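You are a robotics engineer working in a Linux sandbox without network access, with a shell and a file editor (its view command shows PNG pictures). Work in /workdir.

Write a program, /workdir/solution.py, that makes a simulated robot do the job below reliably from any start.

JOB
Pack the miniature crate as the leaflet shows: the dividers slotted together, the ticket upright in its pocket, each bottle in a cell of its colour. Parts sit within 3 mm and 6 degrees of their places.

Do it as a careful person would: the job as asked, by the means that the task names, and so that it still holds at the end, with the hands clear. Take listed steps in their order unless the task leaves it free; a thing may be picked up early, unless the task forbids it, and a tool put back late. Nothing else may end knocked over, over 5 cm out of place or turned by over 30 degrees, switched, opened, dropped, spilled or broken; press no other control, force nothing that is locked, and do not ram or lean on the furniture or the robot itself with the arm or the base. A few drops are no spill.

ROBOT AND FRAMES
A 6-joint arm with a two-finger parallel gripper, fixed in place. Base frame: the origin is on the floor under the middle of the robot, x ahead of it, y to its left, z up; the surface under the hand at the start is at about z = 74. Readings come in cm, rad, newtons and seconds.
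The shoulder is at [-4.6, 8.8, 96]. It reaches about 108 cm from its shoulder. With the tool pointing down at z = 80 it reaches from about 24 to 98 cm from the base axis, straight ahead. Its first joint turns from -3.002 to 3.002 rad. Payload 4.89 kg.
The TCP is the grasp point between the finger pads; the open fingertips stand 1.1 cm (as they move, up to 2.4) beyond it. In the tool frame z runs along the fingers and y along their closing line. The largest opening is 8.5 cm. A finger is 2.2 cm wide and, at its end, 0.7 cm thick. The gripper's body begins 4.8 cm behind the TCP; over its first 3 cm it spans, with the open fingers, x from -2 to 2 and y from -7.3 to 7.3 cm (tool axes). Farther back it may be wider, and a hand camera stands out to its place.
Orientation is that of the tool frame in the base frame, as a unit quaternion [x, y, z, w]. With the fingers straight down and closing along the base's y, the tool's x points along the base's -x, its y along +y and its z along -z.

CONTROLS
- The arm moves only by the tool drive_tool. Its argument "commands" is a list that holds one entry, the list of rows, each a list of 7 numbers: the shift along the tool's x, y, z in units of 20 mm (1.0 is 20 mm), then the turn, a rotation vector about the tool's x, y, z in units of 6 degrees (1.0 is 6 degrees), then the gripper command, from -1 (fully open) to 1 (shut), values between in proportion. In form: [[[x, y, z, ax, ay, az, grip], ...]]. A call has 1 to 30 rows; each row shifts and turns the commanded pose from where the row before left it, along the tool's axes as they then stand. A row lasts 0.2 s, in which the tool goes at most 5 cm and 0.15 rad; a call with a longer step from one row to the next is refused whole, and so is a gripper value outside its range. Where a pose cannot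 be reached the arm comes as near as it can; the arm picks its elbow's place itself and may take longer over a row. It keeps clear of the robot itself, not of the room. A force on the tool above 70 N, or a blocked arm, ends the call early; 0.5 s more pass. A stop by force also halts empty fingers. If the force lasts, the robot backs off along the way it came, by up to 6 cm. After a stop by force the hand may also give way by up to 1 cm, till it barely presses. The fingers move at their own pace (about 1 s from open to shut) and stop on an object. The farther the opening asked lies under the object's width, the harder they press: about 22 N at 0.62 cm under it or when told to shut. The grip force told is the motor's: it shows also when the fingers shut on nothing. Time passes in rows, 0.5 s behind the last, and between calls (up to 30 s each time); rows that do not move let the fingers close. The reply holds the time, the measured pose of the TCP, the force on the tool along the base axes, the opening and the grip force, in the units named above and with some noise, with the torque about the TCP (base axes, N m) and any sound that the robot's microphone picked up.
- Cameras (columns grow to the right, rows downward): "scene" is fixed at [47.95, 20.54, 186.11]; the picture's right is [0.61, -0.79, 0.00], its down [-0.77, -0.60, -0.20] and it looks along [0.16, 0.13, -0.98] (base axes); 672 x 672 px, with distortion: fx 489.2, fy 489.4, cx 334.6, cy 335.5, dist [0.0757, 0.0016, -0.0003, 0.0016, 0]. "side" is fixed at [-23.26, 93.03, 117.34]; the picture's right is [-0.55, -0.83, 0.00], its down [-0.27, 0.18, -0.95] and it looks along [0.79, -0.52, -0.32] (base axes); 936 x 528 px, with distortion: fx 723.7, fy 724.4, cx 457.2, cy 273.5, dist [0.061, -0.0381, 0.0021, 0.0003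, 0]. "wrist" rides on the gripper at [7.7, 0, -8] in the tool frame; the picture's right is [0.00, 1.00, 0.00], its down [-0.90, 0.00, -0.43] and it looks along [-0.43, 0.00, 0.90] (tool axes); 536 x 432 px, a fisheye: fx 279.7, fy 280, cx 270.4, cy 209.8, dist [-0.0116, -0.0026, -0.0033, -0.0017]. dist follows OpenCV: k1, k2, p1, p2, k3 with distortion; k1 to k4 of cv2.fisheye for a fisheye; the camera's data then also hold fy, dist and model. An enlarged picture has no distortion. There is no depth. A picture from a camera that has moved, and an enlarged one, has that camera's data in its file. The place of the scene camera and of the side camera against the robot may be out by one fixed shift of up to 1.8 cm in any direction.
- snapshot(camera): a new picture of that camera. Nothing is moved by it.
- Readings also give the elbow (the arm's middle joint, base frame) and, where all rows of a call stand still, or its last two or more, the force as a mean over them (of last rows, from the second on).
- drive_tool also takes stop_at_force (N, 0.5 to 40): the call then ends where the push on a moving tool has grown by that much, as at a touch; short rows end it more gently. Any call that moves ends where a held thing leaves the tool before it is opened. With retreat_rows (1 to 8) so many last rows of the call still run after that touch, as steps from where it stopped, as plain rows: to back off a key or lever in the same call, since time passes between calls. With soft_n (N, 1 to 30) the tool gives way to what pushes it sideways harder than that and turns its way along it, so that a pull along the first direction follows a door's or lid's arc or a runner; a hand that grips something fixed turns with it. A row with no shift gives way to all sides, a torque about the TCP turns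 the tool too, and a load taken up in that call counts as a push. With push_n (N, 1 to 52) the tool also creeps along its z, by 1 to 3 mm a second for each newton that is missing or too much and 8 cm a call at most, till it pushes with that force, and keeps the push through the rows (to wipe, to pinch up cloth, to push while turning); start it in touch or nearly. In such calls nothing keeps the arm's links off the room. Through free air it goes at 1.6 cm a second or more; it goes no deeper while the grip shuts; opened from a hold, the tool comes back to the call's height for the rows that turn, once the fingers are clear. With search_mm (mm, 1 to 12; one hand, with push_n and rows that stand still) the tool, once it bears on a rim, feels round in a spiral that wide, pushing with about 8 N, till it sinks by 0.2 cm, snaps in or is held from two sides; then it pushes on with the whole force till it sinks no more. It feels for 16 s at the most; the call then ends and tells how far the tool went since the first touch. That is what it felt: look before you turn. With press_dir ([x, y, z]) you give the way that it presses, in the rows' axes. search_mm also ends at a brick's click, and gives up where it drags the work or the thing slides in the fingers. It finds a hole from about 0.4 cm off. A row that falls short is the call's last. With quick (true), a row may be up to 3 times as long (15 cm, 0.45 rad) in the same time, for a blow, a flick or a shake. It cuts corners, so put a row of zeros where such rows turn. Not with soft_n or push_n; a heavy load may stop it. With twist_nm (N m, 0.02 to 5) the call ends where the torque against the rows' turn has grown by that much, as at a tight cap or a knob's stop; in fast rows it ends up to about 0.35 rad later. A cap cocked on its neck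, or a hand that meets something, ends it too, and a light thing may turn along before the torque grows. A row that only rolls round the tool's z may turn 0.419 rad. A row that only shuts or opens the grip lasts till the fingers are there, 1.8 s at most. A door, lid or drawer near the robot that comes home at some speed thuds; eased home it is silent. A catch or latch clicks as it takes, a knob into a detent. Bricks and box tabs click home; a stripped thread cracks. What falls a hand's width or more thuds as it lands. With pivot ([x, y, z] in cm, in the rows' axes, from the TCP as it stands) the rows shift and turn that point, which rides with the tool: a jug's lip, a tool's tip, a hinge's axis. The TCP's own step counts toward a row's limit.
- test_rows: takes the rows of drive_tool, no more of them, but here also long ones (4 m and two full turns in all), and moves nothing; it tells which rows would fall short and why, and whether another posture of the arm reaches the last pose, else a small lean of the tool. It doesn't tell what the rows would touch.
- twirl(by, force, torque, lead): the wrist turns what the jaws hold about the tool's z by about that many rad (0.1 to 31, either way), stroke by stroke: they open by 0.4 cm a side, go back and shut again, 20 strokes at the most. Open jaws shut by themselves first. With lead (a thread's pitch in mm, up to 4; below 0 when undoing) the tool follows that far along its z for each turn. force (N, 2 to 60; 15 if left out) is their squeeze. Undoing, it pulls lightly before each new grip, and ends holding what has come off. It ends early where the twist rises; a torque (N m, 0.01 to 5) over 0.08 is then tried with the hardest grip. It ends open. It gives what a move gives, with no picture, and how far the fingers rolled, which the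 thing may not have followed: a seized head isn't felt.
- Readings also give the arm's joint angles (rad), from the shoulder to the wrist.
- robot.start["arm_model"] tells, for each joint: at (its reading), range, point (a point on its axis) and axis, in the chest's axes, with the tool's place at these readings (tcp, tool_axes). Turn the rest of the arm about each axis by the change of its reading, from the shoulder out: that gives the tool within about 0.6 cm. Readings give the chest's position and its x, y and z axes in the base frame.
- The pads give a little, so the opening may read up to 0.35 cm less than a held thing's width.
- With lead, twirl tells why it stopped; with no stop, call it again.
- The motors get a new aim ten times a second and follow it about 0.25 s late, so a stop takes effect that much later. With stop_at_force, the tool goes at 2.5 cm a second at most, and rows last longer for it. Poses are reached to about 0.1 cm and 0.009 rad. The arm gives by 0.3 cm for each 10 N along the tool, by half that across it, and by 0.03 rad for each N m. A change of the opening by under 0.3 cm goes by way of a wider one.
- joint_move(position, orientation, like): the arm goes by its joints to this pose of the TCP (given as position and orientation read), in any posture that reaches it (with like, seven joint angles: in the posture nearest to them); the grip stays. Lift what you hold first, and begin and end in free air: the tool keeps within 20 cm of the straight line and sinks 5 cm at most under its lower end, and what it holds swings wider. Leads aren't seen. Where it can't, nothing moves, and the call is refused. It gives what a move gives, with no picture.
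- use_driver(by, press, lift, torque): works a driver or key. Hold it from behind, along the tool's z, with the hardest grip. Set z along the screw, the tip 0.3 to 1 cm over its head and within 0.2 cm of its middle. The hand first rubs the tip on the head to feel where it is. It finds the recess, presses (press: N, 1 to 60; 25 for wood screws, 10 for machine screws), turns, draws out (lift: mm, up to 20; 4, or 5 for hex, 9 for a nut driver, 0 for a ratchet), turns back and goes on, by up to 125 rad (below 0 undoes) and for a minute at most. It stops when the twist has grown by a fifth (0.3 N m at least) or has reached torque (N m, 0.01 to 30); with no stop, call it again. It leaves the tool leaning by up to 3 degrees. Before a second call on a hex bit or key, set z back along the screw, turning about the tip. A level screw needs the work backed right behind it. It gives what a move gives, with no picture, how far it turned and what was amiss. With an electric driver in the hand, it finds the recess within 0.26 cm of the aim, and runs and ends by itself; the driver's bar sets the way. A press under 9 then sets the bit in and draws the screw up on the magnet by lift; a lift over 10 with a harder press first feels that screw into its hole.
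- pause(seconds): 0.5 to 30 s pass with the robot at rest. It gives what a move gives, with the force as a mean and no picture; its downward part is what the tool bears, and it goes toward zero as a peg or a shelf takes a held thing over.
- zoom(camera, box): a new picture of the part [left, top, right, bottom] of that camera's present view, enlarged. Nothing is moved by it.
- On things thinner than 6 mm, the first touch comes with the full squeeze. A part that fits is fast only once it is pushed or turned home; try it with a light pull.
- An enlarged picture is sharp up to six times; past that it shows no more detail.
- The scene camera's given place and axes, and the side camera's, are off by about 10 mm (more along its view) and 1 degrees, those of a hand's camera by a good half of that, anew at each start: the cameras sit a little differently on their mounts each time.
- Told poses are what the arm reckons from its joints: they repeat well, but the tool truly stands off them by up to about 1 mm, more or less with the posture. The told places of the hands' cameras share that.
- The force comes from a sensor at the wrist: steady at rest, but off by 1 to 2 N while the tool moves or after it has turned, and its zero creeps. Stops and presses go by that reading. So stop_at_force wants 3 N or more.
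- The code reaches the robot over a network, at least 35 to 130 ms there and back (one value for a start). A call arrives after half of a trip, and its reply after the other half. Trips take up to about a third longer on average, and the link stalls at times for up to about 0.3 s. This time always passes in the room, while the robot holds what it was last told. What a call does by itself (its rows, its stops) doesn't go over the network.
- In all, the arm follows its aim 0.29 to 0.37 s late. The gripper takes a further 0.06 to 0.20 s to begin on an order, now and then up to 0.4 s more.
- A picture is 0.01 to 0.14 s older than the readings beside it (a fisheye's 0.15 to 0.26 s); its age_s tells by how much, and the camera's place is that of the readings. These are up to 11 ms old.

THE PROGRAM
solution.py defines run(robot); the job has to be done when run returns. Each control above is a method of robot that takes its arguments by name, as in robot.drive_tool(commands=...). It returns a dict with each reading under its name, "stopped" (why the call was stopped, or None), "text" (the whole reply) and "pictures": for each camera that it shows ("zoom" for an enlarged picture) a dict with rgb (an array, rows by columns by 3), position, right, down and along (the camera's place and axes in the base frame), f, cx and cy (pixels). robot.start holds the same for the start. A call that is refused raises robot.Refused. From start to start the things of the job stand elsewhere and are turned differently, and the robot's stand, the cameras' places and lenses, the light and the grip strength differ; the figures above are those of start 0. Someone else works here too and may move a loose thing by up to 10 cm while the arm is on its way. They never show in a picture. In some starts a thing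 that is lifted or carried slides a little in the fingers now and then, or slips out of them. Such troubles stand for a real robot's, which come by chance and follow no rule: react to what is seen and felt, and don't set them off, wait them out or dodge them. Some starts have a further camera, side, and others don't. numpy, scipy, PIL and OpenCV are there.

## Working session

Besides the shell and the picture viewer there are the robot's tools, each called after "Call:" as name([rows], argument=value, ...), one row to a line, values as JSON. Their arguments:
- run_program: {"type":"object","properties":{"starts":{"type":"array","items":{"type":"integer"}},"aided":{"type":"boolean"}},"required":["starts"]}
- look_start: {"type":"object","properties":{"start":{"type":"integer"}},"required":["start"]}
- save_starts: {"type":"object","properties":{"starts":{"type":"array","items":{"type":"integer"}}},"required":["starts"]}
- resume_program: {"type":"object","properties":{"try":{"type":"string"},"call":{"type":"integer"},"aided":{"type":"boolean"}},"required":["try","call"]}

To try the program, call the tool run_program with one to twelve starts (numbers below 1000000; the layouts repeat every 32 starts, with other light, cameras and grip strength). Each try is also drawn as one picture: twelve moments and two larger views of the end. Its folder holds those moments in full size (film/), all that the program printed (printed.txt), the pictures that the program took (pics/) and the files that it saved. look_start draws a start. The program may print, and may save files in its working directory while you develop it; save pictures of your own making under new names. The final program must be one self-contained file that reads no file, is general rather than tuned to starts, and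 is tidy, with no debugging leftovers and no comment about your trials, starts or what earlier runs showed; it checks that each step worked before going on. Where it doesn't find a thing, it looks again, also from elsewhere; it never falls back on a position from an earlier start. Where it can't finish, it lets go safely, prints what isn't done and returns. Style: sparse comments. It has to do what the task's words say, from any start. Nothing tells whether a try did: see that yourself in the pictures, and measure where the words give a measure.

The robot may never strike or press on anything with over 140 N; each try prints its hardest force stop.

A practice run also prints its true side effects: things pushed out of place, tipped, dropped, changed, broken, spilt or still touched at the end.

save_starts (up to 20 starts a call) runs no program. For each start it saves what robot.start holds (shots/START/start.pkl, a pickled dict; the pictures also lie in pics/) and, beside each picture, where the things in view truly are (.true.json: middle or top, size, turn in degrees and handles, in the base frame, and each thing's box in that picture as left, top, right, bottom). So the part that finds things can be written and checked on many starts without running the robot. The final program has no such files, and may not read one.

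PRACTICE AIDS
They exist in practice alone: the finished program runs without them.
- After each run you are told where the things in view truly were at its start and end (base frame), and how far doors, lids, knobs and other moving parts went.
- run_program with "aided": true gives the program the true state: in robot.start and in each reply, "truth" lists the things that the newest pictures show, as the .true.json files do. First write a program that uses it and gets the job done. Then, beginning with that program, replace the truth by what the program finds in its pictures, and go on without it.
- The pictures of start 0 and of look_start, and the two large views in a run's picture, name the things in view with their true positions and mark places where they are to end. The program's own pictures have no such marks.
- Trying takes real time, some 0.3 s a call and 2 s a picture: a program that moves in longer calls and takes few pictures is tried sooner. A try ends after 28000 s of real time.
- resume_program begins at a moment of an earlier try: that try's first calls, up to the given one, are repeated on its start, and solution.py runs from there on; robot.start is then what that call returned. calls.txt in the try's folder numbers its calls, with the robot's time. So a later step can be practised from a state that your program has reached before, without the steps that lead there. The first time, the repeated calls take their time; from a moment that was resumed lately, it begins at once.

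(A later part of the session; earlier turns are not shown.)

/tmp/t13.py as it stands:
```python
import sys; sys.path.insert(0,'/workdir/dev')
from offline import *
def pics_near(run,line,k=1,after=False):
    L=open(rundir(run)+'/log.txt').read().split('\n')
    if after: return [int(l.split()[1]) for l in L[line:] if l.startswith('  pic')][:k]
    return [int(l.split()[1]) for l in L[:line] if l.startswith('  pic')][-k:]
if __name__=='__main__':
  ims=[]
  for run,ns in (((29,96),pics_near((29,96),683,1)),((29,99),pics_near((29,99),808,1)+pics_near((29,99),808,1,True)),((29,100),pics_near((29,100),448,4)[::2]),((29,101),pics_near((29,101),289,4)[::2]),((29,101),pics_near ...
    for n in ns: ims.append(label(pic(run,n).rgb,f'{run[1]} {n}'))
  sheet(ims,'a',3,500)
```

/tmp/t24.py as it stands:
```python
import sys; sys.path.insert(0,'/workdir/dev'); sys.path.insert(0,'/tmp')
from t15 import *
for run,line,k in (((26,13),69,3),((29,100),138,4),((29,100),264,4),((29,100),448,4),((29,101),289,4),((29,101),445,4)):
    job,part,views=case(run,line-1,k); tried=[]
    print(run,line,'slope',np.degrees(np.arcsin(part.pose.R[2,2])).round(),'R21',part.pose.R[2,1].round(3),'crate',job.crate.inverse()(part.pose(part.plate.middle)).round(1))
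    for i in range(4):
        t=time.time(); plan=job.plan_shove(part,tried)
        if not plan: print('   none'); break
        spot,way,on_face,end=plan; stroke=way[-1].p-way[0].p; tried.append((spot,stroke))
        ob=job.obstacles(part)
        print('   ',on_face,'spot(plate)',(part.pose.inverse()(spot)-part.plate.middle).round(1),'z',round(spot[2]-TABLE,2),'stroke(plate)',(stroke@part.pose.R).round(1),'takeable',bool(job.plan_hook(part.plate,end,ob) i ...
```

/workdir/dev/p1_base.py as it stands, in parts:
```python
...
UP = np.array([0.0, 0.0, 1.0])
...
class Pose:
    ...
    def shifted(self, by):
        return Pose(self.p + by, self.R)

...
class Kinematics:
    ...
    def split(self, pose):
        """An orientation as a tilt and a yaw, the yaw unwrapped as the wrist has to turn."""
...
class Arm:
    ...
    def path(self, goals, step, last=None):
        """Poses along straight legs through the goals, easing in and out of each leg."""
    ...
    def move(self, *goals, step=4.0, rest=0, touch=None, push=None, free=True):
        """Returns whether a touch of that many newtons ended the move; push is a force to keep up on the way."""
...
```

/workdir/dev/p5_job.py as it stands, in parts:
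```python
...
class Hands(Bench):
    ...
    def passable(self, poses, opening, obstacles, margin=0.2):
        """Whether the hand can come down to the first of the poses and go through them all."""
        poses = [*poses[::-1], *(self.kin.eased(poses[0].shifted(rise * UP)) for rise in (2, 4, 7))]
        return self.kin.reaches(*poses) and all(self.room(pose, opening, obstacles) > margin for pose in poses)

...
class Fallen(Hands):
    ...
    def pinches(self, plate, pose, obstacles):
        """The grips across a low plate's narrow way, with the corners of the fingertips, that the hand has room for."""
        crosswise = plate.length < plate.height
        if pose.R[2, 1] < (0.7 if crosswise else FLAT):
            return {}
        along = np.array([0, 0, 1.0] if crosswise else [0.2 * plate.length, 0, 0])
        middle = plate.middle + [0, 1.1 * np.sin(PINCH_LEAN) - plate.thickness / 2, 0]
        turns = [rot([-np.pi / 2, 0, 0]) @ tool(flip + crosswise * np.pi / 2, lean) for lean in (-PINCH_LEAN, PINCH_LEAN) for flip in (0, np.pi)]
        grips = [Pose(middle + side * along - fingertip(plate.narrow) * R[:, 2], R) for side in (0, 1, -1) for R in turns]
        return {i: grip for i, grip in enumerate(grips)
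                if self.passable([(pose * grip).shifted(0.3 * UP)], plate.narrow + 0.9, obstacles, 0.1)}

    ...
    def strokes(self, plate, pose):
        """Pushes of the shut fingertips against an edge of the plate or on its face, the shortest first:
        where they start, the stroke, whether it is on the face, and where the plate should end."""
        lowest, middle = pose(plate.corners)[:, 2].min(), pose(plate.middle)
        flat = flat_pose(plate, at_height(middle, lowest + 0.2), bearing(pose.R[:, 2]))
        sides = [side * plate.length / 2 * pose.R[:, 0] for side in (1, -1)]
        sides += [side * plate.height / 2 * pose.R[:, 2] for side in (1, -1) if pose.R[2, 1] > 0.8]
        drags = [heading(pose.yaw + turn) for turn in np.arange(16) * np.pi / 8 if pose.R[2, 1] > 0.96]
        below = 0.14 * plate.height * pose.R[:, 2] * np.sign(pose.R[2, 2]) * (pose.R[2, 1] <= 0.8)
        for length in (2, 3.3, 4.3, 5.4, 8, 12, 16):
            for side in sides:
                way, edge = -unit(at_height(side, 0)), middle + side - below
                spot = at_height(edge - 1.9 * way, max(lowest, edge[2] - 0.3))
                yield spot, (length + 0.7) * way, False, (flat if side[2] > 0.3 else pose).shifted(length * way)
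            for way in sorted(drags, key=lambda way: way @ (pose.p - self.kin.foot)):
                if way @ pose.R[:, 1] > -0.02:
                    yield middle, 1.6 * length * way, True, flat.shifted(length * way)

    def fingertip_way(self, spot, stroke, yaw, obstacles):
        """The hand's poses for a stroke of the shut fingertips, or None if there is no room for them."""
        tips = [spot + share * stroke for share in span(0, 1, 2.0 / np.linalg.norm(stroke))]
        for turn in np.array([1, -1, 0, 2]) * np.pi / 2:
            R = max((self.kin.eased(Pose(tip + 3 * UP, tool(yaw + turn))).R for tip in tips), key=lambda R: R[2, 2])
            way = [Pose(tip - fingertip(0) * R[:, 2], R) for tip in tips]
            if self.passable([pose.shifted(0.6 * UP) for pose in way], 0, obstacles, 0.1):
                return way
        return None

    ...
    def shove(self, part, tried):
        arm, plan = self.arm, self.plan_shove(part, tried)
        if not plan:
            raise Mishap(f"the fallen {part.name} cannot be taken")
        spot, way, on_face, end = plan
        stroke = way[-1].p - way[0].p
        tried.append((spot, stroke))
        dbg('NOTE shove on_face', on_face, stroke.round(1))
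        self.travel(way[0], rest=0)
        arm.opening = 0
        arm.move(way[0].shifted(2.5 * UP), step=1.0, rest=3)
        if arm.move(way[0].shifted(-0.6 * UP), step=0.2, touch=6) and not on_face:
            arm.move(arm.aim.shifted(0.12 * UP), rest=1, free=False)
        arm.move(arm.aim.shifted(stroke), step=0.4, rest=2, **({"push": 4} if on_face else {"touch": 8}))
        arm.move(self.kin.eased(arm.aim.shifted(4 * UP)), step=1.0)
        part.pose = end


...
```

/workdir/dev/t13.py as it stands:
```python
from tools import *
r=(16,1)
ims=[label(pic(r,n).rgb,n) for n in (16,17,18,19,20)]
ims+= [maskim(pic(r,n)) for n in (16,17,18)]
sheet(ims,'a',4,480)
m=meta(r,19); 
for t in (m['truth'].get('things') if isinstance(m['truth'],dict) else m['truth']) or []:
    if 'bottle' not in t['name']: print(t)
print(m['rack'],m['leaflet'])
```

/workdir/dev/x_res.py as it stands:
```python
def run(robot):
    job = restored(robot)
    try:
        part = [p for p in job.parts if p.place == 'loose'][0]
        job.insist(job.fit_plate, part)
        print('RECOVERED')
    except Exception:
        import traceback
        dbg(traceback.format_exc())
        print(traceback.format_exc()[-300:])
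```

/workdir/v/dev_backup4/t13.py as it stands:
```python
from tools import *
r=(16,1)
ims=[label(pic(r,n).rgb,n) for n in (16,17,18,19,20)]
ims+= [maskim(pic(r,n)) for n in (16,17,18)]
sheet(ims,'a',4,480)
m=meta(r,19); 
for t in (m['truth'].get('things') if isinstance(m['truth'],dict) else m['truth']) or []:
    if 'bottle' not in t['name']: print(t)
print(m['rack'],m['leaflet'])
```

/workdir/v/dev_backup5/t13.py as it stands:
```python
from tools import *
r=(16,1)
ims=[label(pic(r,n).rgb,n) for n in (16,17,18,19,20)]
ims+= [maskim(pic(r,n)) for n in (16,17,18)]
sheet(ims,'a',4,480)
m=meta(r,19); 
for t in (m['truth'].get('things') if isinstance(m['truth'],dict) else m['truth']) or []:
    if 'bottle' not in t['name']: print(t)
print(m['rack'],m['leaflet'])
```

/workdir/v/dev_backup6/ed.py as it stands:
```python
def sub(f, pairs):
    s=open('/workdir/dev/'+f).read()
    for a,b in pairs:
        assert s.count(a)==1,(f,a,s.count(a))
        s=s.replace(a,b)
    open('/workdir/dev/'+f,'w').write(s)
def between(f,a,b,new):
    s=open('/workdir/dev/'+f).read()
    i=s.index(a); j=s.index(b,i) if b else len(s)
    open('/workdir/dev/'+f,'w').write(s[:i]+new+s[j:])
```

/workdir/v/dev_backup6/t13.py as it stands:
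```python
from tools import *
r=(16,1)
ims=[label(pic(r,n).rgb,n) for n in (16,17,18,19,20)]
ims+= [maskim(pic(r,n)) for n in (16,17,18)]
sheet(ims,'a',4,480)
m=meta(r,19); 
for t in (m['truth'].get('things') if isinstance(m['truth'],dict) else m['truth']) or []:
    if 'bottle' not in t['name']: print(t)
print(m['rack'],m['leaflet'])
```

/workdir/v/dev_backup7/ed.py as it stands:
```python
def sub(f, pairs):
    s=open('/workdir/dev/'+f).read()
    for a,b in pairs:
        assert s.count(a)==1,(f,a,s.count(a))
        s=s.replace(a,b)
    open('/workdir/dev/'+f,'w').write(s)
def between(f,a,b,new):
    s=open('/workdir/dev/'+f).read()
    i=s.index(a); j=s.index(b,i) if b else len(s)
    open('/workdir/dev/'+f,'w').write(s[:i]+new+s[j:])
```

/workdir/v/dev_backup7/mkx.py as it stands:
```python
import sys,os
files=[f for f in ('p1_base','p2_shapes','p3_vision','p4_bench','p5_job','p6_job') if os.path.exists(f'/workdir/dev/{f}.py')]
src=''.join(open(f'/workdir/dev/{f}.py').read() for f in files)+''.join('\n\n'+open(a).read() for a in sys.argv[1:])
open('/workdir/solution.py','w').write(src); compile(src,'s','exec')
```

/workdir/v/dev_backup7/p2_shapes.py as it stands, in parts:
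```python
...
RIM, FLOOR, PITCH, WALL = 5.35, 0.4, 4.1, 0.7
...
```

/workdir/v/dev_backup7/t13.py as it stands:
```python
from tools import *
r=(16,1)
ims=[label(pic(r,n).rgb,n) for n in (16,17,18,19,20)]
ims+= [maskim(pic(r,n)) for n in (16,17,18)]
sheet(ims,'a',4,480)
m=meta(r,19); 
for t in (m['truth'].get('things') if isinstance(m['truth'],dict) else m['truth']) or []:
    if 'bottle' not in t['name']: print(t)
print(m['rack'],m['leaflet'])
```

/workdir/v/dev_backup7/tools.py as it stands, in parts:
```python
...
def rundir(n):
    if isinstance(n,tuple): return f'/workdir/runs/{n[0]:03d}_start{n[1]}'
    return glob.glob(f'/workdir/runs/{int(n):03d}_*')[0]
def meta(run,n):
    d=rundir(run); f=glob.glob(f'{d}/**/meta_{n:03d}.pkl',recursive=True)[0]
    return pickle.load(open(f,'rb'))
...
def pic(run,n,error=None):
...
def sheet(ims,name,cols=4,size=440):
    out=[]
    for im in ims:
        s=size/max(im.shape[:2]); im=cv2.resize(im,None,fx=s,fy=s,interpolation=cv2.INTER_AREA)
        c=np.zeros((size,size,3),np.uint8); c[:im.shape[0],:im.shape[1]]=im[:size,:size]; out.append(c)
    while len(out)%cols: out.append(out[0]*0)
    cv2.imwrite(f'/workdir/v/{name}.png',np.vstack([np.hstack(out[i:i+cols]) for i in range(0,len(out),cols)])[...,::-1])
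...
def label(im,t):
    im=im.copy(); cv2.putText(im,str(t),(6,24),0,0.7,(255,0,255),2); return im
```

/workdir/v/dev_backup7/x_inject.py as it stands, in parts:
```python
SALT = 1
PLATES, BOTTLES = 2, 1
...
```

View /workdir/v/a.png

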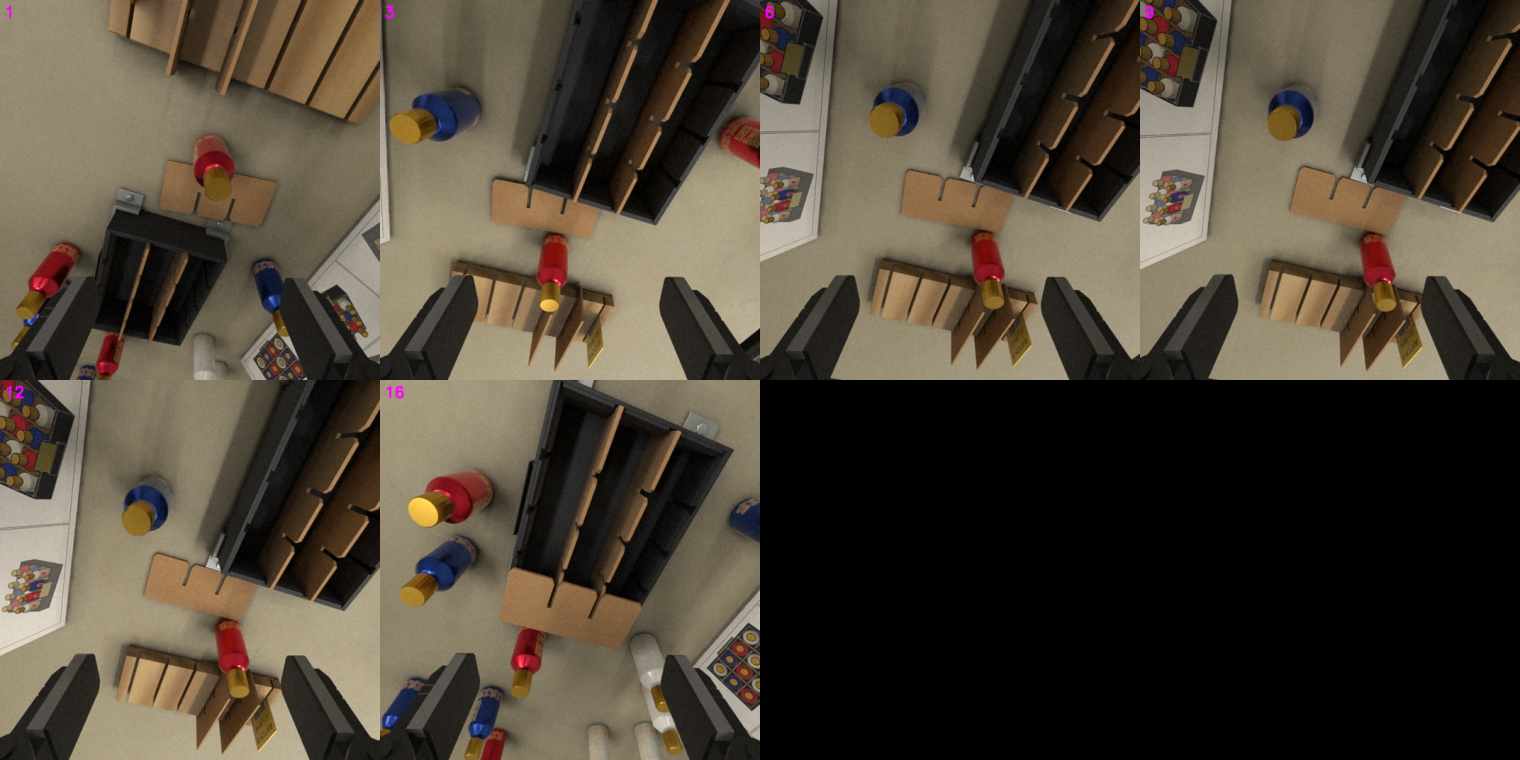

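```bash
cd /workdir/dev; python3 - <<'E'
from offline import *
m=meta((26,13),14); print([p[0] for p in m['parts']])
E
python3 mkr.py 26 13 14 x_res.py
```

```text
['loose', 'rack', 'rack', 'rack', 'rack', 'rack']
resume at call 31
```

Call:
resume_program(try="026_start13", call=31, aided=true)

```text
start 13: the program ran to its end; ended at 316 s after 113 calls; force stops 0; side effects: none; picture: runs/036_start13/film.png
truly, at the start (base frame, cm): long divider middle [43.0, 76.8, 77.6], turned -55.0 degrees; long divider middle [46.3, 79.1, 77.6], turned -55.0 degrees; short divider middle [33.1, 70.0, 77.6], turned -55.0 degrees; short divider middle [36.4, 72.3, 77.6], turned -55.0 degrees; short divider middle [39.7, 74.6, 77.6], turned -55.0 degrees; batch ticket middle [29.9, 67.8, 77.9], turned -55.0 degrees; round red miniature middle [63.6, 26.4, 78.9], turned -47.0 degrees; round blue miniature middle [63.8, 61.4, 78.9], turned -23.0 degrees; round white miniature middle [63.9, 39.4, 78.9], turned -12.0 degrees; round red miniature middle [33.3, 38.3, 78.9], turned -21.0 degrees; round blue miniature middle [54.5, 65.0, 78.9], turned 135.0 degrees; round white miniature middle [92.0, 25.7, 78.9], turned -165.0 degrees; round red miniature middle [40.2, 41.3, 78.9], turned 164.0 degrees; round blue miniature middle [73.7, 10.7, 78.9], turned -135.0 degrees; round white miniature middle [74.6, 42.2, 78.9], turned 9.0 degrees; round red miniature middle [43.8, 24.9, 78.9], turned 159.0 degrees
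truly, at the end (base frame, cm): long divider middle [46.4, 71.3, 77.6], turned -75.0 degrees; long divider middle [56.6, 71.7, 75.5], turned -45.0 degrees; short divider middle [34.8, 68.2, 77.6], turned -75.0 degrees; short divider middle [38.7, 69.3, 77.6], turned -75.0 degrees; short divider middle [42.5, 70.3, 77.6], turned -75.0 degrees; batch ticket middle [30.9, 67.2, 77.9], turned -75.0 degrees; round red miniature middle [63.6, 26.4, 78.9], turned -47.0 degrees; round blue miniature middle [63.8, 61.4, 78.9], turned -23.0 degrees; round white miniature middle [63.9, 39.4, 78.9], turned -12.0 degrees; round red miniature middle [33.3, 38.3, 78.9], turned -21.0 degrees; round blue miniature middle [54.5, 65.0, 78.9], turned 135.0 degrees; round white miniature middle [92.0, 25.7, 78.9], turned -165.0 degrees; round red miniature middle [40.2, 41.3, 78.9], turned 164.0 degrees; round blue miniature middle [73.7, 10.7, 78.9], turned -135.0 degrees; round white miniature middle [74.6, 42.2, 78.9], turned 9.0 degrees; round red miniature middle [43.8, 24.9, 78.9], turned 159.0 degrees
Trying again: the fallen long divider cannot be taken.
Trying again: the fallen long divider cannot be taken.
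Trying again: the fallen long divider cannot be taken.
Trying again: the fallen long divider cannot be taken.
Trying again: the fallen long divider cannot be taken.
Trying again: the fallen long divider cannot be taken.
Trying again: the fallen long divider cannot be taken.
Trying again: the fallen long divider cannot be taken.
Trying again: the fallen long divider cannot be taken.
Trying again: the fallen long divider cannot be taken.
Traceback (most recent call last):
  File "solution.py", line 1933, in run
    job.insist(job.fit_plate, part)
    ~~~~~~~~~~^^^^^^^^^^^^^^^^^^^^^
  File "solution.py", line 1837, in insist
    raise Trouble("too many attempts went wrong")
<run_path>.Trouble: too many attempts went wrong
```

```bash
cd /workdir/dev; sed -n 1,60p ../runs/036_start13/log.txt | grep -v "^route\|^bottles\|^ways" | cut -c1-200;  cat > /tmp/t25.py <<'E'
import sys; sys.path.insert(0,'/workdir/dev'); sys.path.insert(0,'/tmp')
from t13 import *
run=(36,13); L=open(rundir(run)+'/log.txt').read().split('\n')
ims=[]
for i,l in enumerate(L):
    if l.startswith('NOTE found') and len(ims)<6:
        for n in pics_near(run,i,3): ims.append(label(pic(run,n).rgb,n))
sheet(ims,'a',3,450)
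E
python3 /tmp/t25.py
```

```text
move [42.28 82.2  92.81] miss [ 0.02 -0.04 -0.09] [ 0.005 -0.005  0.001] F [ -1.7  -4.6  -4.2  59.  -64.   -1. ] w 8.47 0.0 t 50.5   
  pic 1 wrist fallen call 33
move [43.1  75.12 92.81] miss [ 0.02 -0.04  0.01] [-0.002 -0.003 -0.003] F [ -1.3  -1.   -1.8  15.  -36.   -4. ] w 8.47 0.1 t 54.6   
  pic 2 wrist fallen call 35
move [50.18 75.94 92.81] miss [-0.02  0.03  0.04] [-0.005  0.002 -0.001] F [ -0.8   0.4  -0.1  -7.  -11.    4. ] w 8.47 0.0 t 58.6   
  pic 3 wrist fallen call 37
rack refit [-0.15  0.03  0.    0.    0.   -0.  ] 0.35
  pic 4 scene rack call 38
move [37.84 72.49 96.  ] miss [-0.03  0.   -0.05] [ 0.003 -0.001  0.003] F [ -0.4  -1.2  -1.5  12.  -18.   -2. ] w 8.47 0.1 t 62.5   
  pic 5 wrist rack call 40
rack score 0.9367868949681545 [38.24 73.3  -0.98] -55.943669269623484
rack refit [-0.14 -0.03  0.    0.    0.    0.01] 0.34
find_plate 37.1 [48.08, 80.61, 75.95, 2.32, -0.06, 1.93] [-0.    0.04  0.03  0.09 -0.    0.01] 0.92 323
NOTE found long divider [-0.5 12.3  2. ] slope -26.0 roll 0.07
    truth long divider [48.1, 80.7, 76.0] off [-0.01  0.07  0.03] yaw -47.0 tilt 115
rack refit [-0.13 -0.04  0.    0.    0.    0.01] 0.63
NOTE shove on_face False [ 8.6 -9.3  0. ]
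move [41.01 87.85 86.99] miss [-0.07 -0.01  0.  ] [-0.001  0.002 -0.001] F [ -1.2  -1.5  -2.3  23.  -33.   -5. ] w 8.47 0.0 t 66.7   
move [41.01 87.85 81.08] miss [-0.07 -0.02  0.05] [-0.    -0.003 -0.002] F [ -1.3  -1.4  -1.7  19.  -35.   -5. ] w 0.0 22.8 t 69.6    HELD long divider [  0.28 -10.43   4.43] tilt 115 z [74.0, 78.0]
move [41.01 87.85 77.98] miss [ 0.02 -0.11 -0.02] [ 0.004  0.003 -0.002] F [-0.2 -0.4  0.2  6.  -1.  -1. ] w 0.0 23.0 t 73.5  6  HELD long divider [ -0.19 -10.08   1.35] tilt 115 z [74.0, 78.0]
move [45.58 82.88 77.98] miss [ 0.08 -0.22  0.19] [ 0.001  0.004 -0.001] F [-1.7  1.5  2.1  0.  -2.  -1. ] w 0.0 22.6 t 77.5  8  HELD long divider [ 6.28 -4.36 -0.61] tilt 0 z [74.6, 80.6]
move [49.61 78.5  77.98] miss [ 0.06 -0.26  0.18] [ 0.004  0.003 -0.002] F [-1.4  1.6  2.7 -1.   4.  -3. ] w 0.0 22.7 t 81.6  8  HELD long divider [ 7.04 -2.81 -0.62] tilt 0 z [74.6, 80.6]
move [49.61 78.5  81.98] miss [ 0.06 -0.2   0.14] [ 0.004  0.003 -0.002] F [ 0.4 -0.5 -0.5  7.   5.   0. ] w 0.0 22.6 t 83.5    HELD long divider [ 7.7  -3.18  3.27] tilt 0 z [74.6, 80.6]
move [52.29 74.93 92.81] miss [ 0.07 -0.11 -0.01] [ 0.     0.004 -0.004] F [ -0.1  -2.9  -2.4  34.  -23.   -4. ] w 8.53 0.1 t 87.6   
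  pic 6 wrist fallen call 48
move [53.1  67.85 92.81] miss [-0.03  0.01  0.  ] [0.003 0.001 0.   ] F [ 0.7  0.6 -0.2 -7.  12.  -1. ] w 8.53 0.1 t 91.6   
  pic 7 wrist fallen call 50
move [60.18 68.67 92.81] miss [ 0.   -0.03  0.02] [0.001 0.    0.   ] F [  1.5   1.8   1.8 -23.   35.    7. ] w 8.53 0.2 t 95.8   
  pic 8 wrist fallen call 52
rack refit [0. 0. 0. 0. 0. 0.] 0.0
  pic 9 scene rack call 53
move [42.38 68.57 96.  ] miss [-0.   -0.02  0.03] [-0.001  0.002  0.001] F [ 1.2  0.3  0.4 -4.  22.   0. ] w 8.53 0.0 t 99.8   
  pic 10 wrist rack call 55
rack score 0.9058793780767864 [40.74 69.47  4.98] 285.5731331777557
rack refit [-0.23 -0.08  0.    0.    0.   -0.01] 0.42
find_plate 55.7 [56.63, 71.62, 75.41, 2.35, -0.09, 1.64] [0.05 0.1  0.   0.11 0.01 0.01] 0.96 333
NOTE found long divider [ 2.2 16.   1.5] slope -10.0 roll 0.1
    truth long divider [56.6, 71.7, 75.5] off [-0.01  0.05 -0.01] yaw -45.0 tilt 100
rack refit [ 0. -0.  0.  0.  0.  0.] 0.54
MISHAP the fallen long divider cannot be taken call 55
move [42.38 68.56 96.02] miss [ 0.01 -0.02  0.01] [-0.001  0.001  0.   ] F [ 1.2  0.2 -0.1  0.  19.  -1. ] w 8.53 0.1 t 102.8   
```

View /workdir/v/a.png

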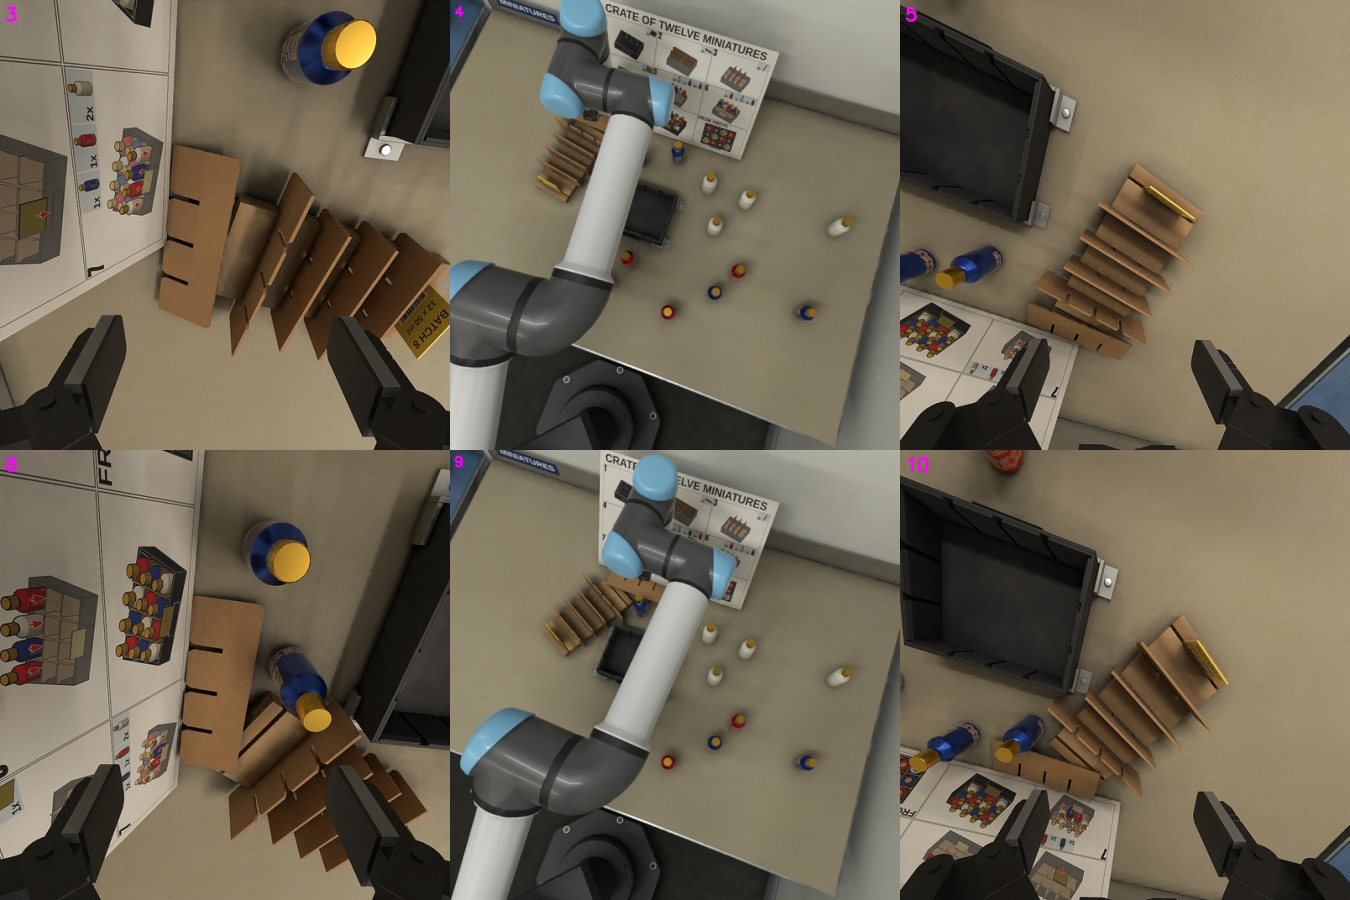

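```bash
cd /workdir/dev; python3 - <<'E'
from ed import *
sub('p5_job.py',[('max(lowest, edge[2] - 0.3))','max(lowest + 0.5, edge[2] - 0.7))'),
('yield middle, 1.6 * length * way, True,','yield middle + 0.6 * UP, 1.6 * length * way, True,'),
('self.passable([pose.shifted(0.6 * UP) for pose in way], 0, obstacles, 0.1)','self.passable(way, 0, obstacles, 0.1)'),
('''        if arm.move(way[0].shifted(-0.6 * UP), step=0.2, touch=6) and not on_face:
''','''        low = on_face or spot[2] < part.pose(part.plate.corners)[:, 2].min() + 0.55
        if arm.move(way[0].shifted(-1.2 * low * UP), step=0.2, touch=6) and not on_face:
''')])
E
python3 /tmp/t24.py | grep -v "^find_plate\|^ways"
```

```text
(26, 13) 69 slope -26.0 R21 0.899 crate [-20.1  20.5   2. ]
    False spot(plate) [-10.3  -0.5   0.2] z 0.72 stroke(plate) [ 5.  -0.3  0.1] takeable False 0.2 s
    False spot(plate) [10.2 -0.7  0.4] z 1.83 stroke(plate) [-4.   0.2 -0.1] takeable False 0.1 s
   none
(29, 100) 138 slope 46.0 R21 0.693 crate [-30.4   5.3   4.3]
    False spot(plate) [10.3 -0.5 -1.4] z 2.99 stroke(plate) [-2.7  0.   0. ] takeable True 0.1 s
   none
(29, 100) 264 slope -3.0 R21 0.999 crate [-13.6   3.9   0.3]
    True spot(plate) [ 0.   0.6 -0. ] z 0.89 stroke(plate) [-5.3  0.  -0. ] takeable True 0.2 s
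    False spot(plate) [ 8.3  0.1 -0. ] z 0.44 stroke(plate) [-5.  0. -0.] takeable True 0.2 s
    True spot(plate) [ 0.   0.6 -0. ] z 0.89 stroke(plate) [19.2 -0.1  0. ] takeable True 0.3 s
    False spot(plate) [-8.2  0.2 -0. ] z 0.44 stroke(plate) [ 6.1 -0.   0. ] takeable False 0.2 s
(29, 100) 448 slope 0.0 R21 1.0 crate [-13.8   7.6   0.2]
    False spot(plate) [8.2 0.3 0. ] z 0.5 stroke(plate) [-2.7  0.  -0. ] takeable True 0.0 s
    True spot(plate) [0.  0.6 0. ] z 0.75 stroke(plate) [-0.  -0.   3.2] takeable True 0.1 s
    True spot(plate) [0.  0.6 0. ] z 0.75 stroke(plate) [-3.2 -0.   0. ] takeable True 0.1 s
    True spot(plate) [0.  0.6 0. ] z 0.75 stroke(plate) [-2.3 -0.   2.3] takeable True 0.1 s
(29, 101) 289 slope 5.0 R21 0.986 crate [-16.2  -9.5   1.3]
    True spot(plate) [-0.1  0.6  0.1] z 1.87 stroke(plate) [2.9 0.3 1.3] takeable True 0.1 s
    True spot(plate) [-0.1  0.6  0.1] z 1.87 stroke(plate) [ 2.9  0.5 -1.2] takeable True 0.1 s
    True spot(plate) [-0.1  0.6  0.1] z 1.87 stroke(plate) [ 1.2  0.5 -2.9] takeable True 0.1 s
    True spot(plate) [-0.1  0.6  0.1] z 1.87 stroke(plate) [-1.2  0.1 -3. ] takeable True 0.1 s
(29, 101) 445 slope 1.0 R21 0.986 crate [-16.   -9.6   1.3]
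    True spot(plate) [-0.1  0.6  0. ] z 1.87 stroke(plate) [2.9 0.5 1.2] takeable True 0.1 s
    True spot(plate) [-0.1  0.6  0. ] z 1.87 stroke(plate) [1.2 0.1 3. ] takeable True 0.1 s
    True spot(plate) [-0.1  0.6  0. ] z 1.87 stroke(plate) [ 2.9  0.5 -1.2] takeable True 0.1 s
    True spot(plate) [-0.1  0.6  0. ] z 1.87 stroke(plate) [ 1.2  0.3 -3. ] takeable True 0.1 s
```

```bash
cd /workdir/dev; python3 mkr.py 26 13 14 x_res.py
```

```text
resume at call 31
```

Call:
resume_program(try="026_start13", call=31, aided=true)

```text
start 13: the program ran to its end; ended at 437 s after 160 calls; force stops 0; side effects: none; picture: runs/037_start13/film.png
truly, at the start (base frame, cm): long divider middle [43.0, 76.8, 77.6], turned -55.0 degrees; long divider middle [46.3, 79.1, 77.6], turned -55.0 degrees; short divider middle [33.1, 70.0, 77.6], turned -55.0 degrees; short divider middle [36.4, 72.3, 77.6], turned -55.0 degrees; short divider middle [39.7, 74.6, 77.6], turned -55.0 degrees; batch ticket middle [29.9, 67.8, 77.9], turned -55.0 degrees; round red miniature middle [63.6, 26.4, 78.9], turned -47.0 degrees; round blue miniature middle [63.8, 61.4, 78.9], turned -23.0 degrees; round white miniature middle [63.9, 39.4, 78.9], turned -12.0 degrees; round red miniature middle [33.3, 38.3, 78.9], turned -21.0 degrees; round blue miniature middle [54.5, 65.0, 78.9], turned 135.0 degrees; round white miniature middle [92.0, 25.7, 78.9], turned -165.0 degrees; round red miniature middle [40.2, 41.3, 78.9], turned 164.0 degrees; round blue miniature middle [73.7, 10.7, 78.9], turned -135.0 degrees; round white miniature middle [74.6, 42.2, 78.9], turned 9.0 degrees; round red miniature middle [43.8, 24.9, 78.9], turned 159.0 degrees
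truly, at the end (base frame, cm): long divider middle [43.0, 76.8, 77.6], turned -56.0 degrees; long divider middle [49.2, 53.4, 77.4], turned -45.0 degrees; short divider middle [33.1, 70.0, 77.6], turned -56.0 degrees; short divider middle [36.4, 72.3, 77.6], turned -56.0 degrees; short divider middle [39.7, 74.5, 77.6], turned -56.0 degrees; batch ticket middle [29.8, 67.8, 77.9], turned -56.0 degrees; round red miniature middle [63.6, 26.4, 78.9], turned -47.0 degrees; round blue miniature middle [63.8, 61.4, 78.9], turned -23.0 degrees; round white miniature middle [63.9, 39.4, 78.9], turned -12.0 degrees; round red miniature middle [33.3, 38.3, 78.9], turned -21.0 degrees; round blue miniature middle [54.5, 65.0, 78.9], turned 135.0 degrees; round white miniature middle [92.0, 25.7, 78.9], turned -165.0 degrees; round red miniature middle [40.2, 41.3, 78.9], turned 164.0 degrees; round blue miniature middle [73.7, 10.7, 78.9], turned -135.0 degrees; round white miniature middle [74.6, 42.2, 78.9], turned 9.0 degrees; round red miniature middle [43.8, 24.9, 78.9], turned 159.0 degrees
Trying again: it slipped out of the fingers.
Trying again: the fingers missed the fallen long divider.
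Trying again: the fingers missed the fallen long divider.
Trying again: it slipped out of the fingers.
Trying again: the fingers missed the fallen long divider.
RECOVERED
```

```bash
cd /workdir/dev; grep -n -E "^(NOTE|MISHAP|hook|fingers)" ../runs/037_start13/log.txt | cut -c1-170;  cat > /tmp/t25.py <<'E'
import sys; sys.path.insert(0,'/workdir/dev'); sys.path.insert(0,'/tmp')
from t13 import *
run=(37,13); L=open(rundir(run)+'/log.txt').read().split('\n')
ims=[]
for i,l in enumerate(L):
    if l.startswith('NOTE found'):
        ns=[n for n in pics_near(run,i,5) if meta(run,n)['tag']=='fallen']
        ims.append(label(pic(run,ns[-1]).rgb,ns[-1]))
sheet(ims,'a',4,380)
E
python3 /tmp/t25.py
```

```text
23:NOTE found long divider [-0.4 12.4  2. ] slope -26.0 roll 0.07
26:NOTE shove on_face False [-3.4  3.7  0. ]
49:NOTE found long divider [-4.5 12.5  1.8] slope -34.0 roll 0.0
52:hook plan rise 15.0 x -7.2 lean 0 depth 2.1 opening 1.9
53:NOTE hook
59:fingers 0 -> 0.32 23.2 F [  0.4   0.3   1.4  13.  -11.   -1. ] t 106.3   HELD long divider [-6.94  0.02  3.28] tilt 137 z [74.0, 79.0]
60:NOTE lay down
68:fingers 1.72 -> 1.68 0.1 F [ 0.2  0.1 -0.1 -5.  -2.   0. ] t 128.9  
86:NOTE found long divider [ 18.7 -25.9   0.1] slope -0.0 roll -0.0
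89:hook plan rise 45.0 x 0 lean 0 depth 2.1 opening 3.7
90:hook plan rise 45.0 x 0 lean 0 depth 2.1 opening 3.7
91:hook plan rise 45.0 x 0 lean -0.3 depth 2.1 opening 3.7
92:hook plan rise 52.0 x 7.2 lean -0.3 depth 1.6 opening 3.8
93:hook plan rise 45.0 x 0 lean 0 depth 2.1 opening 3.7
94:hook plan rise 45.0 x 0 lean 0 depth 2.1 opening 3.7
95:hook plan rise 45.0 x 0 lean 0 depth 2.1 opening 3.7
96:hook plan rise 52.0 x 0 lean -0.3 depth 2.1 opening 4.5
97:hook plan rise 52.0 x 0 lean -0.3 depth 2.1 opening 4.5
98:hook plan rise 45.0 x 7.2 lean -0.3 depth 2.1 opening 3.7
99:hook plan rise 38.0 x 0 lean 0 depth 2.1 opening 3.2
100:hook plan rise 52.0 x 7.2 lean -0.3 depth 2.1 opening 4.5
101:hook plan rise 30.0 x 0 lean 0.3 depth 2.1 opening 2.6
102:hook plan rise 30.0 x -7.2 lean 0 depth 2.1 opening 2.6
103:NOTE pinch; ledge [24.1 -9.8  5.5] [ 0.  -5.7  5.5]
109:fingers 5.3 -> 5.68 12.8 F [ -1.   -0.3   4.1  -1.  -17.   -9. ] t 165.0   HELD long divider [ 3.17 -0.24  3.17] tilt 91 z [74.0, 74.4]
111:MISHAP it slipped out of the fingers call 77
128:NOTE found long divider [ 19.3 -25.8   0.2] slope 0.0 roll -0.0
131:hook plan rise 45.0 x 0 lean 0 depth 2.1 opening 3.7
132:hook plan rise 45.0 x 0 lean 0 depth 2.1 opening 3.7
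133:hook plan rise 45.0 x 0 lean -0.3 depth 2.1 opening 3.7
134:hook plan rise 52.0 x 7.2 lean -0.3 depth 1.6 opening 3.8
135:hook plan rise 45.0 x 0 lean 0 depth 2.1 opening 3.7
136:hook plan rise 45.0 x 0 lean 0 depth 2.1 opening 3.7
137:hook plan rise 45.0 x 0 lean 0 depth 2.1 opening 3.7
138:hook plan rise 52.0 x 0 lean -0.3 depth 2.1 opening 4.5
139:hook plan rise 52.0 x 0 lean -0.3 depth 2.1 opening 4.5
140:hook plan rise 45.0 x 7.2 lean -0.3 depth 2.1 opening 3.7
141:hook plan rise 45.0 x 0 lean 0 depth 2.1 opening 3.7
142:hook plan rise 52.0 x 7.2 lean -0.3 depth 2.1 opening 4.5
143:hook plan rise 30.0 x 0 lean 0.3 depth 2.1 opening 2.6
144:hook plan rise 30.0 x -7.2 lean 0 depth 2.1 opening 2.6
145:NOTE pinch; ledge [24.1 -9.7  5.5] [ 0.  -5.7  5.5]
151:fingers 5.3 -> 5.63 12.9 F [ -1.2  -0.1   4.1 -12.  -11.   -2. ] t 197.5   HELD long divider [ 3.14 -0.29  3.14] tilt 90 z [74.0, 74.3]
152:fingers 6.9 -> 6.96 0.1 F [ -0.8   0.3   0.7  -6.  -11.    3. ] t 199.7  
153:MISHAP the fingers missed the fallen long divider call 90
170:NOTE found long divider [ 19.9 -25.6   0.2] slope -0.0 roll -0.0
173:hook plan rise 45.0 x 0 lean 0 depth 2.1 opening 3.7
174:hook plan rise 45.0 x 0 lean 0 depth 2.1 opening 3.7
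175:hook plan rise 45.0 x 0 lean -0.3 depth 2.1 opening 3.7
176:hook plan rise 52.0 x 7.2 lean -0.3 depth 1.6 opening 3.8
177:hook plan rise 45.0 x 0 lean 0 depth 2.1 opening 3.7
178:hook plan rise 45.0 x 0 lean 0 depth 2.1 opening 3.7
179:hook plan rise 45.0 x 0 lean 0 depth 2.1 opening 3.7
180:hook plan rise 52.0 x 0 lean -0.3 depth 2.1 opening 4.5
181:hook plan rise 52.0 x 0 lean -0.3 depth 2.1 opening 4.5
182:hook plan rise 45.0 x 7.2 lean -0.3 depth 2.1 opening 3.7
183:hook plan rise 38.0 x 0 lean 0 depth 2.1 opening 3.2
184:hook plan rise 52.0 x 7.2 lean -0.3 depth 2.1 opening 4.5
185:hook plan rise 30.0 x 0 lean 0.3 depth 2.1 opening 2.6
186:hook plan rise 30.0 x -7.2 lean 0 depth 2.1 opening 2.6
187:NOTE pinch; ledge [24.1 -9.8  5.5] [ 0.  -5.7  5.5]
193:fingers 5.3 -> 5.63 12.7 F [-1.4  0.6  3.8 -9.  -2.  -6. ] t 230.8   HELD long divider [ 3.13 -0.29  3.15] tilt 90 z [74.0, 74.3]
194:fingers 6.9 -> 6.96 0.0 F [0.  0.1 0.9 0.  6.  0. ] t 233.1  
195:MISHAP the fingers missed the fallen long divider call 103
212:NOTE found long divider [ 20.5 -25.4   0.1] slope -0.0 roll -0.0
215:hook plan rise 45.0 x 0 lean 0 depth 2.1 opening 3.7
216:hook plan rise 45.0 x 0 lean 0 depth 2.1 opening 3.7
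217:hook plan rise 45.0 x 0 lean -0.3 depth 2.1 opening 3.7
218:hook plan rise 52.0 x 7.2 lean -0.3 depth 1.6 opening 3.8
219:hook plan rise 45.0 x 0 lean 0 depth 2.1 opening 3.7
220:hook plan rise 45.0 x 0 lean 0 depth 2.1 opening 3.7
221:hook plan rise 45.0 x 0 lean 0 depth 2.1 opening 3.7
222:hook plan rise 52.0 x 0 lean -0.3 depth 2.1 opening 4.5
223:hook plan rise 52.0 x 0 lean -0.3 depth 2.1 opening 4.5
224:hook plan rise 45.0 x 7.2 lean -0.3 depth 2.1 opening 3.7
225:hook plan rise 38.0 x 0 lean 0 depth 2.1 opening 3.2
226:hook plan rise 52.0 x 7.2 lean -0.3 depth 2.1 opening 4.5
227:hook plan rise 30.0 x 0 lean 0.3 depth 2.1 opening 2.6
228:hook plan rise 30.0 x -7.2 lean 0 depth 2.1 opening 2.6
229:NOTE pinch; ledge [24.1 -9.8  5.5] [ 0.  -5.7  5.5]
235:fingers 5.3 -> 5.68 13.0 F [ -1.1   0.4   3.7 -18.  -10.   -1. ] t 264.8   HELD long divider [ 3.19 -0.34  3.14] tilt 90 z [74.0, 74.3]
237:MISHAP it slipped out of the fingers call 116
254:NOTE found long divider [ 21.2 -25.2   0.1] slope -0.0 roll -0.0
257:hook plan rise 45.0 x 0 lean 0 depth 2.1 opening 3.7
258:hook plan rise 45.0 x 0 lean 0 depth 2.1 opening 3.7
259:hook plan rise 45.0 x 0 lean 0 depth 2.1 opening 3.7
260:hook plan rise 45.0 x 0 lean 0 depth 2.1 opening 3.7
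261:hook plan rise 45.0 x 0 lean 0 depth 2.1 opening 3.7
262:hook plan rise 45.0 x 0 lean 0 depth 2.1 opening 3.7
263:hook plan rise 30.0 x 0 lean 0.3 depth 2.1 opening 2.6
264:hook plan rise 30.0 x -7.2 lean 0 depth 2.1 opening 2.6
265:NOTE pinch; ledge [24.1 -9.6  5.5] [ 0.  -5.7  5.5]
271:fingers 5.3 -> 5.6 12.4 F [ -1.3   1.    4.4  -6.  -19.    1. ] t 296.1   HELD long divider [-3.15 -0.24  3.18] tilt 91 z [74.0, 74.4]
272:fingers 6.9 -> 6.87 0.0 F [ 0.2 -0.2 -0.3  7.   1.   2. ] t 298.0  
273:MISHAP the fingers missed the fallen long divider call 129
290:NOTE found long divider [ 21.9 -25.    0.1] slope -0.0 roll -0.0
293:hook plan rise 45.0 x 0 lean 0 depth 2.1 opening 3.7
294:hook plan rise 45.0 x 0 lean 0 depth 2.1 opening 3.7
295:hook plan rise 45.0 x 0 lean 0 depth 2.1 opening 3.7
296:hook plan rise 45.0 x 0 lean 0 depth 2.1 opening 3.7
297:hook plan rise 45.0 x 0 lean 0 depth 2.1 opening 3.7
298:hook plan rise 45.0 x 0 lean 0 depth 2.1 opening 3.7
299:hook plan rise 30.0 x 0 lean 0.3 depth 2.1 opening 2.6
300:hook plan rise 30.0 x -7.2 lean 0 depth 2.1 opening 2.6
301:NOTE pinch; ledge [24.1 -9.7  5.5] [ 0.  -5.7  5.5]
307:fingers 5.3 -> 6.0 27.0 F [-0.6 -0.4  2.6  1.   5.  -1. ] t 328.1   HELD long divider [-3.36  0.06  3.09] tilt 90 z [74.0, 74.3]
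313:fingers 6.9 -> 6.87 0.1 F [-0.2  0.2  0.   0.  -4.   1. ] t 341.5  
334:NOTE found long divider [24.3 -9.6  5.6] slope -1.0 roll -0.0
337:hook plan rise 30.0 x -7.2 lean 0 depth 2.1 opening 2.6
338:NOTE hook
344:fingers 0 -> 0.29 22.6 F [ 0.   0.7 -0.4 -5.  -2.  -3. ] t 376.8   HELD long divider [-7.1   0.05  3.48] tilt 60 z [79.1, 82.6]
352:NOTE regrip 0.49
354:fingers 0.75 -> 0.81 0.1 F [-0.1 -0.   0.3  1.  -1.   0. ] t 395.3  
356:fingers 0 -> 0.29 22.4 F [ 0.5 -0.2 -0.2  3.   9.  -2. ] t 400.6   HELD long divider [0.07 0.06 2.42] tilt 0 z [74.0, 80.0]
390:fingers 1.2 -> 1.19 0.0 F [-0.2 -0.4  0.3  4.  -4.   1. ] t 433.4  
```

View /workdir/v/a.png

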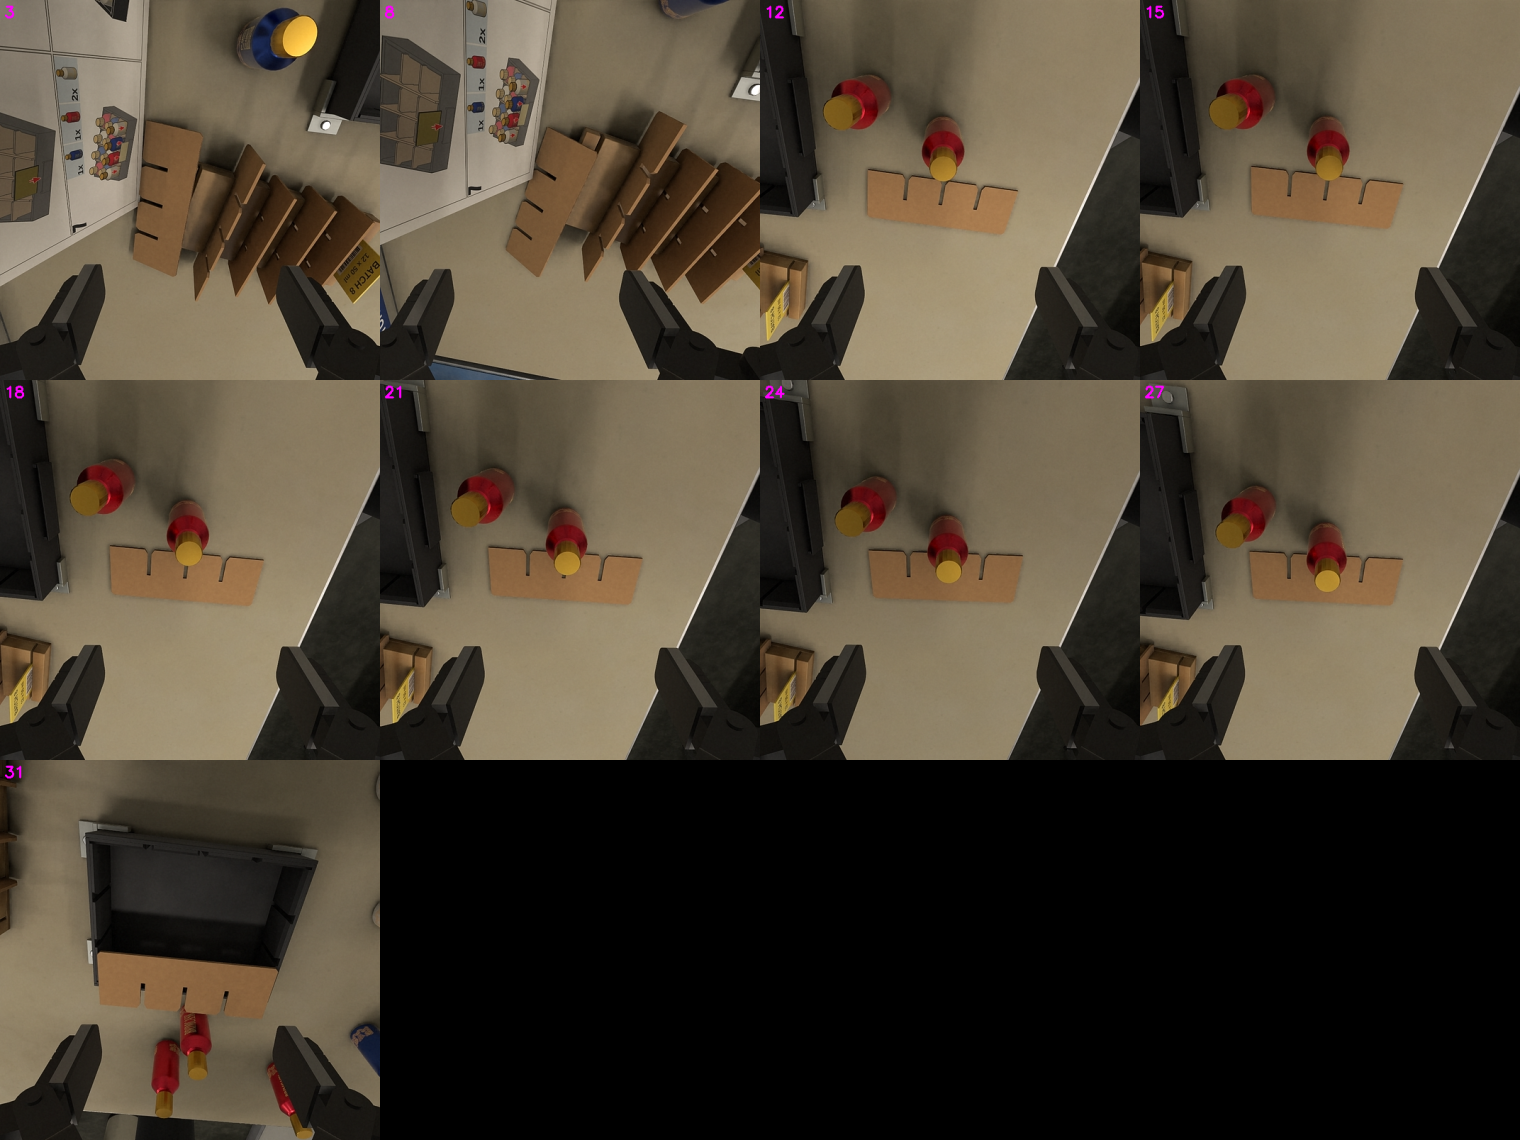

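```bash
cd /workdir/dev; python3 - <<'E'
from ed import *
sub('p5_job.py',[('[0.2 * plate.length, 0, 0]','[PITCH / 2, 0, 0]')])
E
sed -i 's/^SALT = 1/SALT = 2/' x_inject.py; python3 mkx.py x_inject.py
```

```text
(no output)
```

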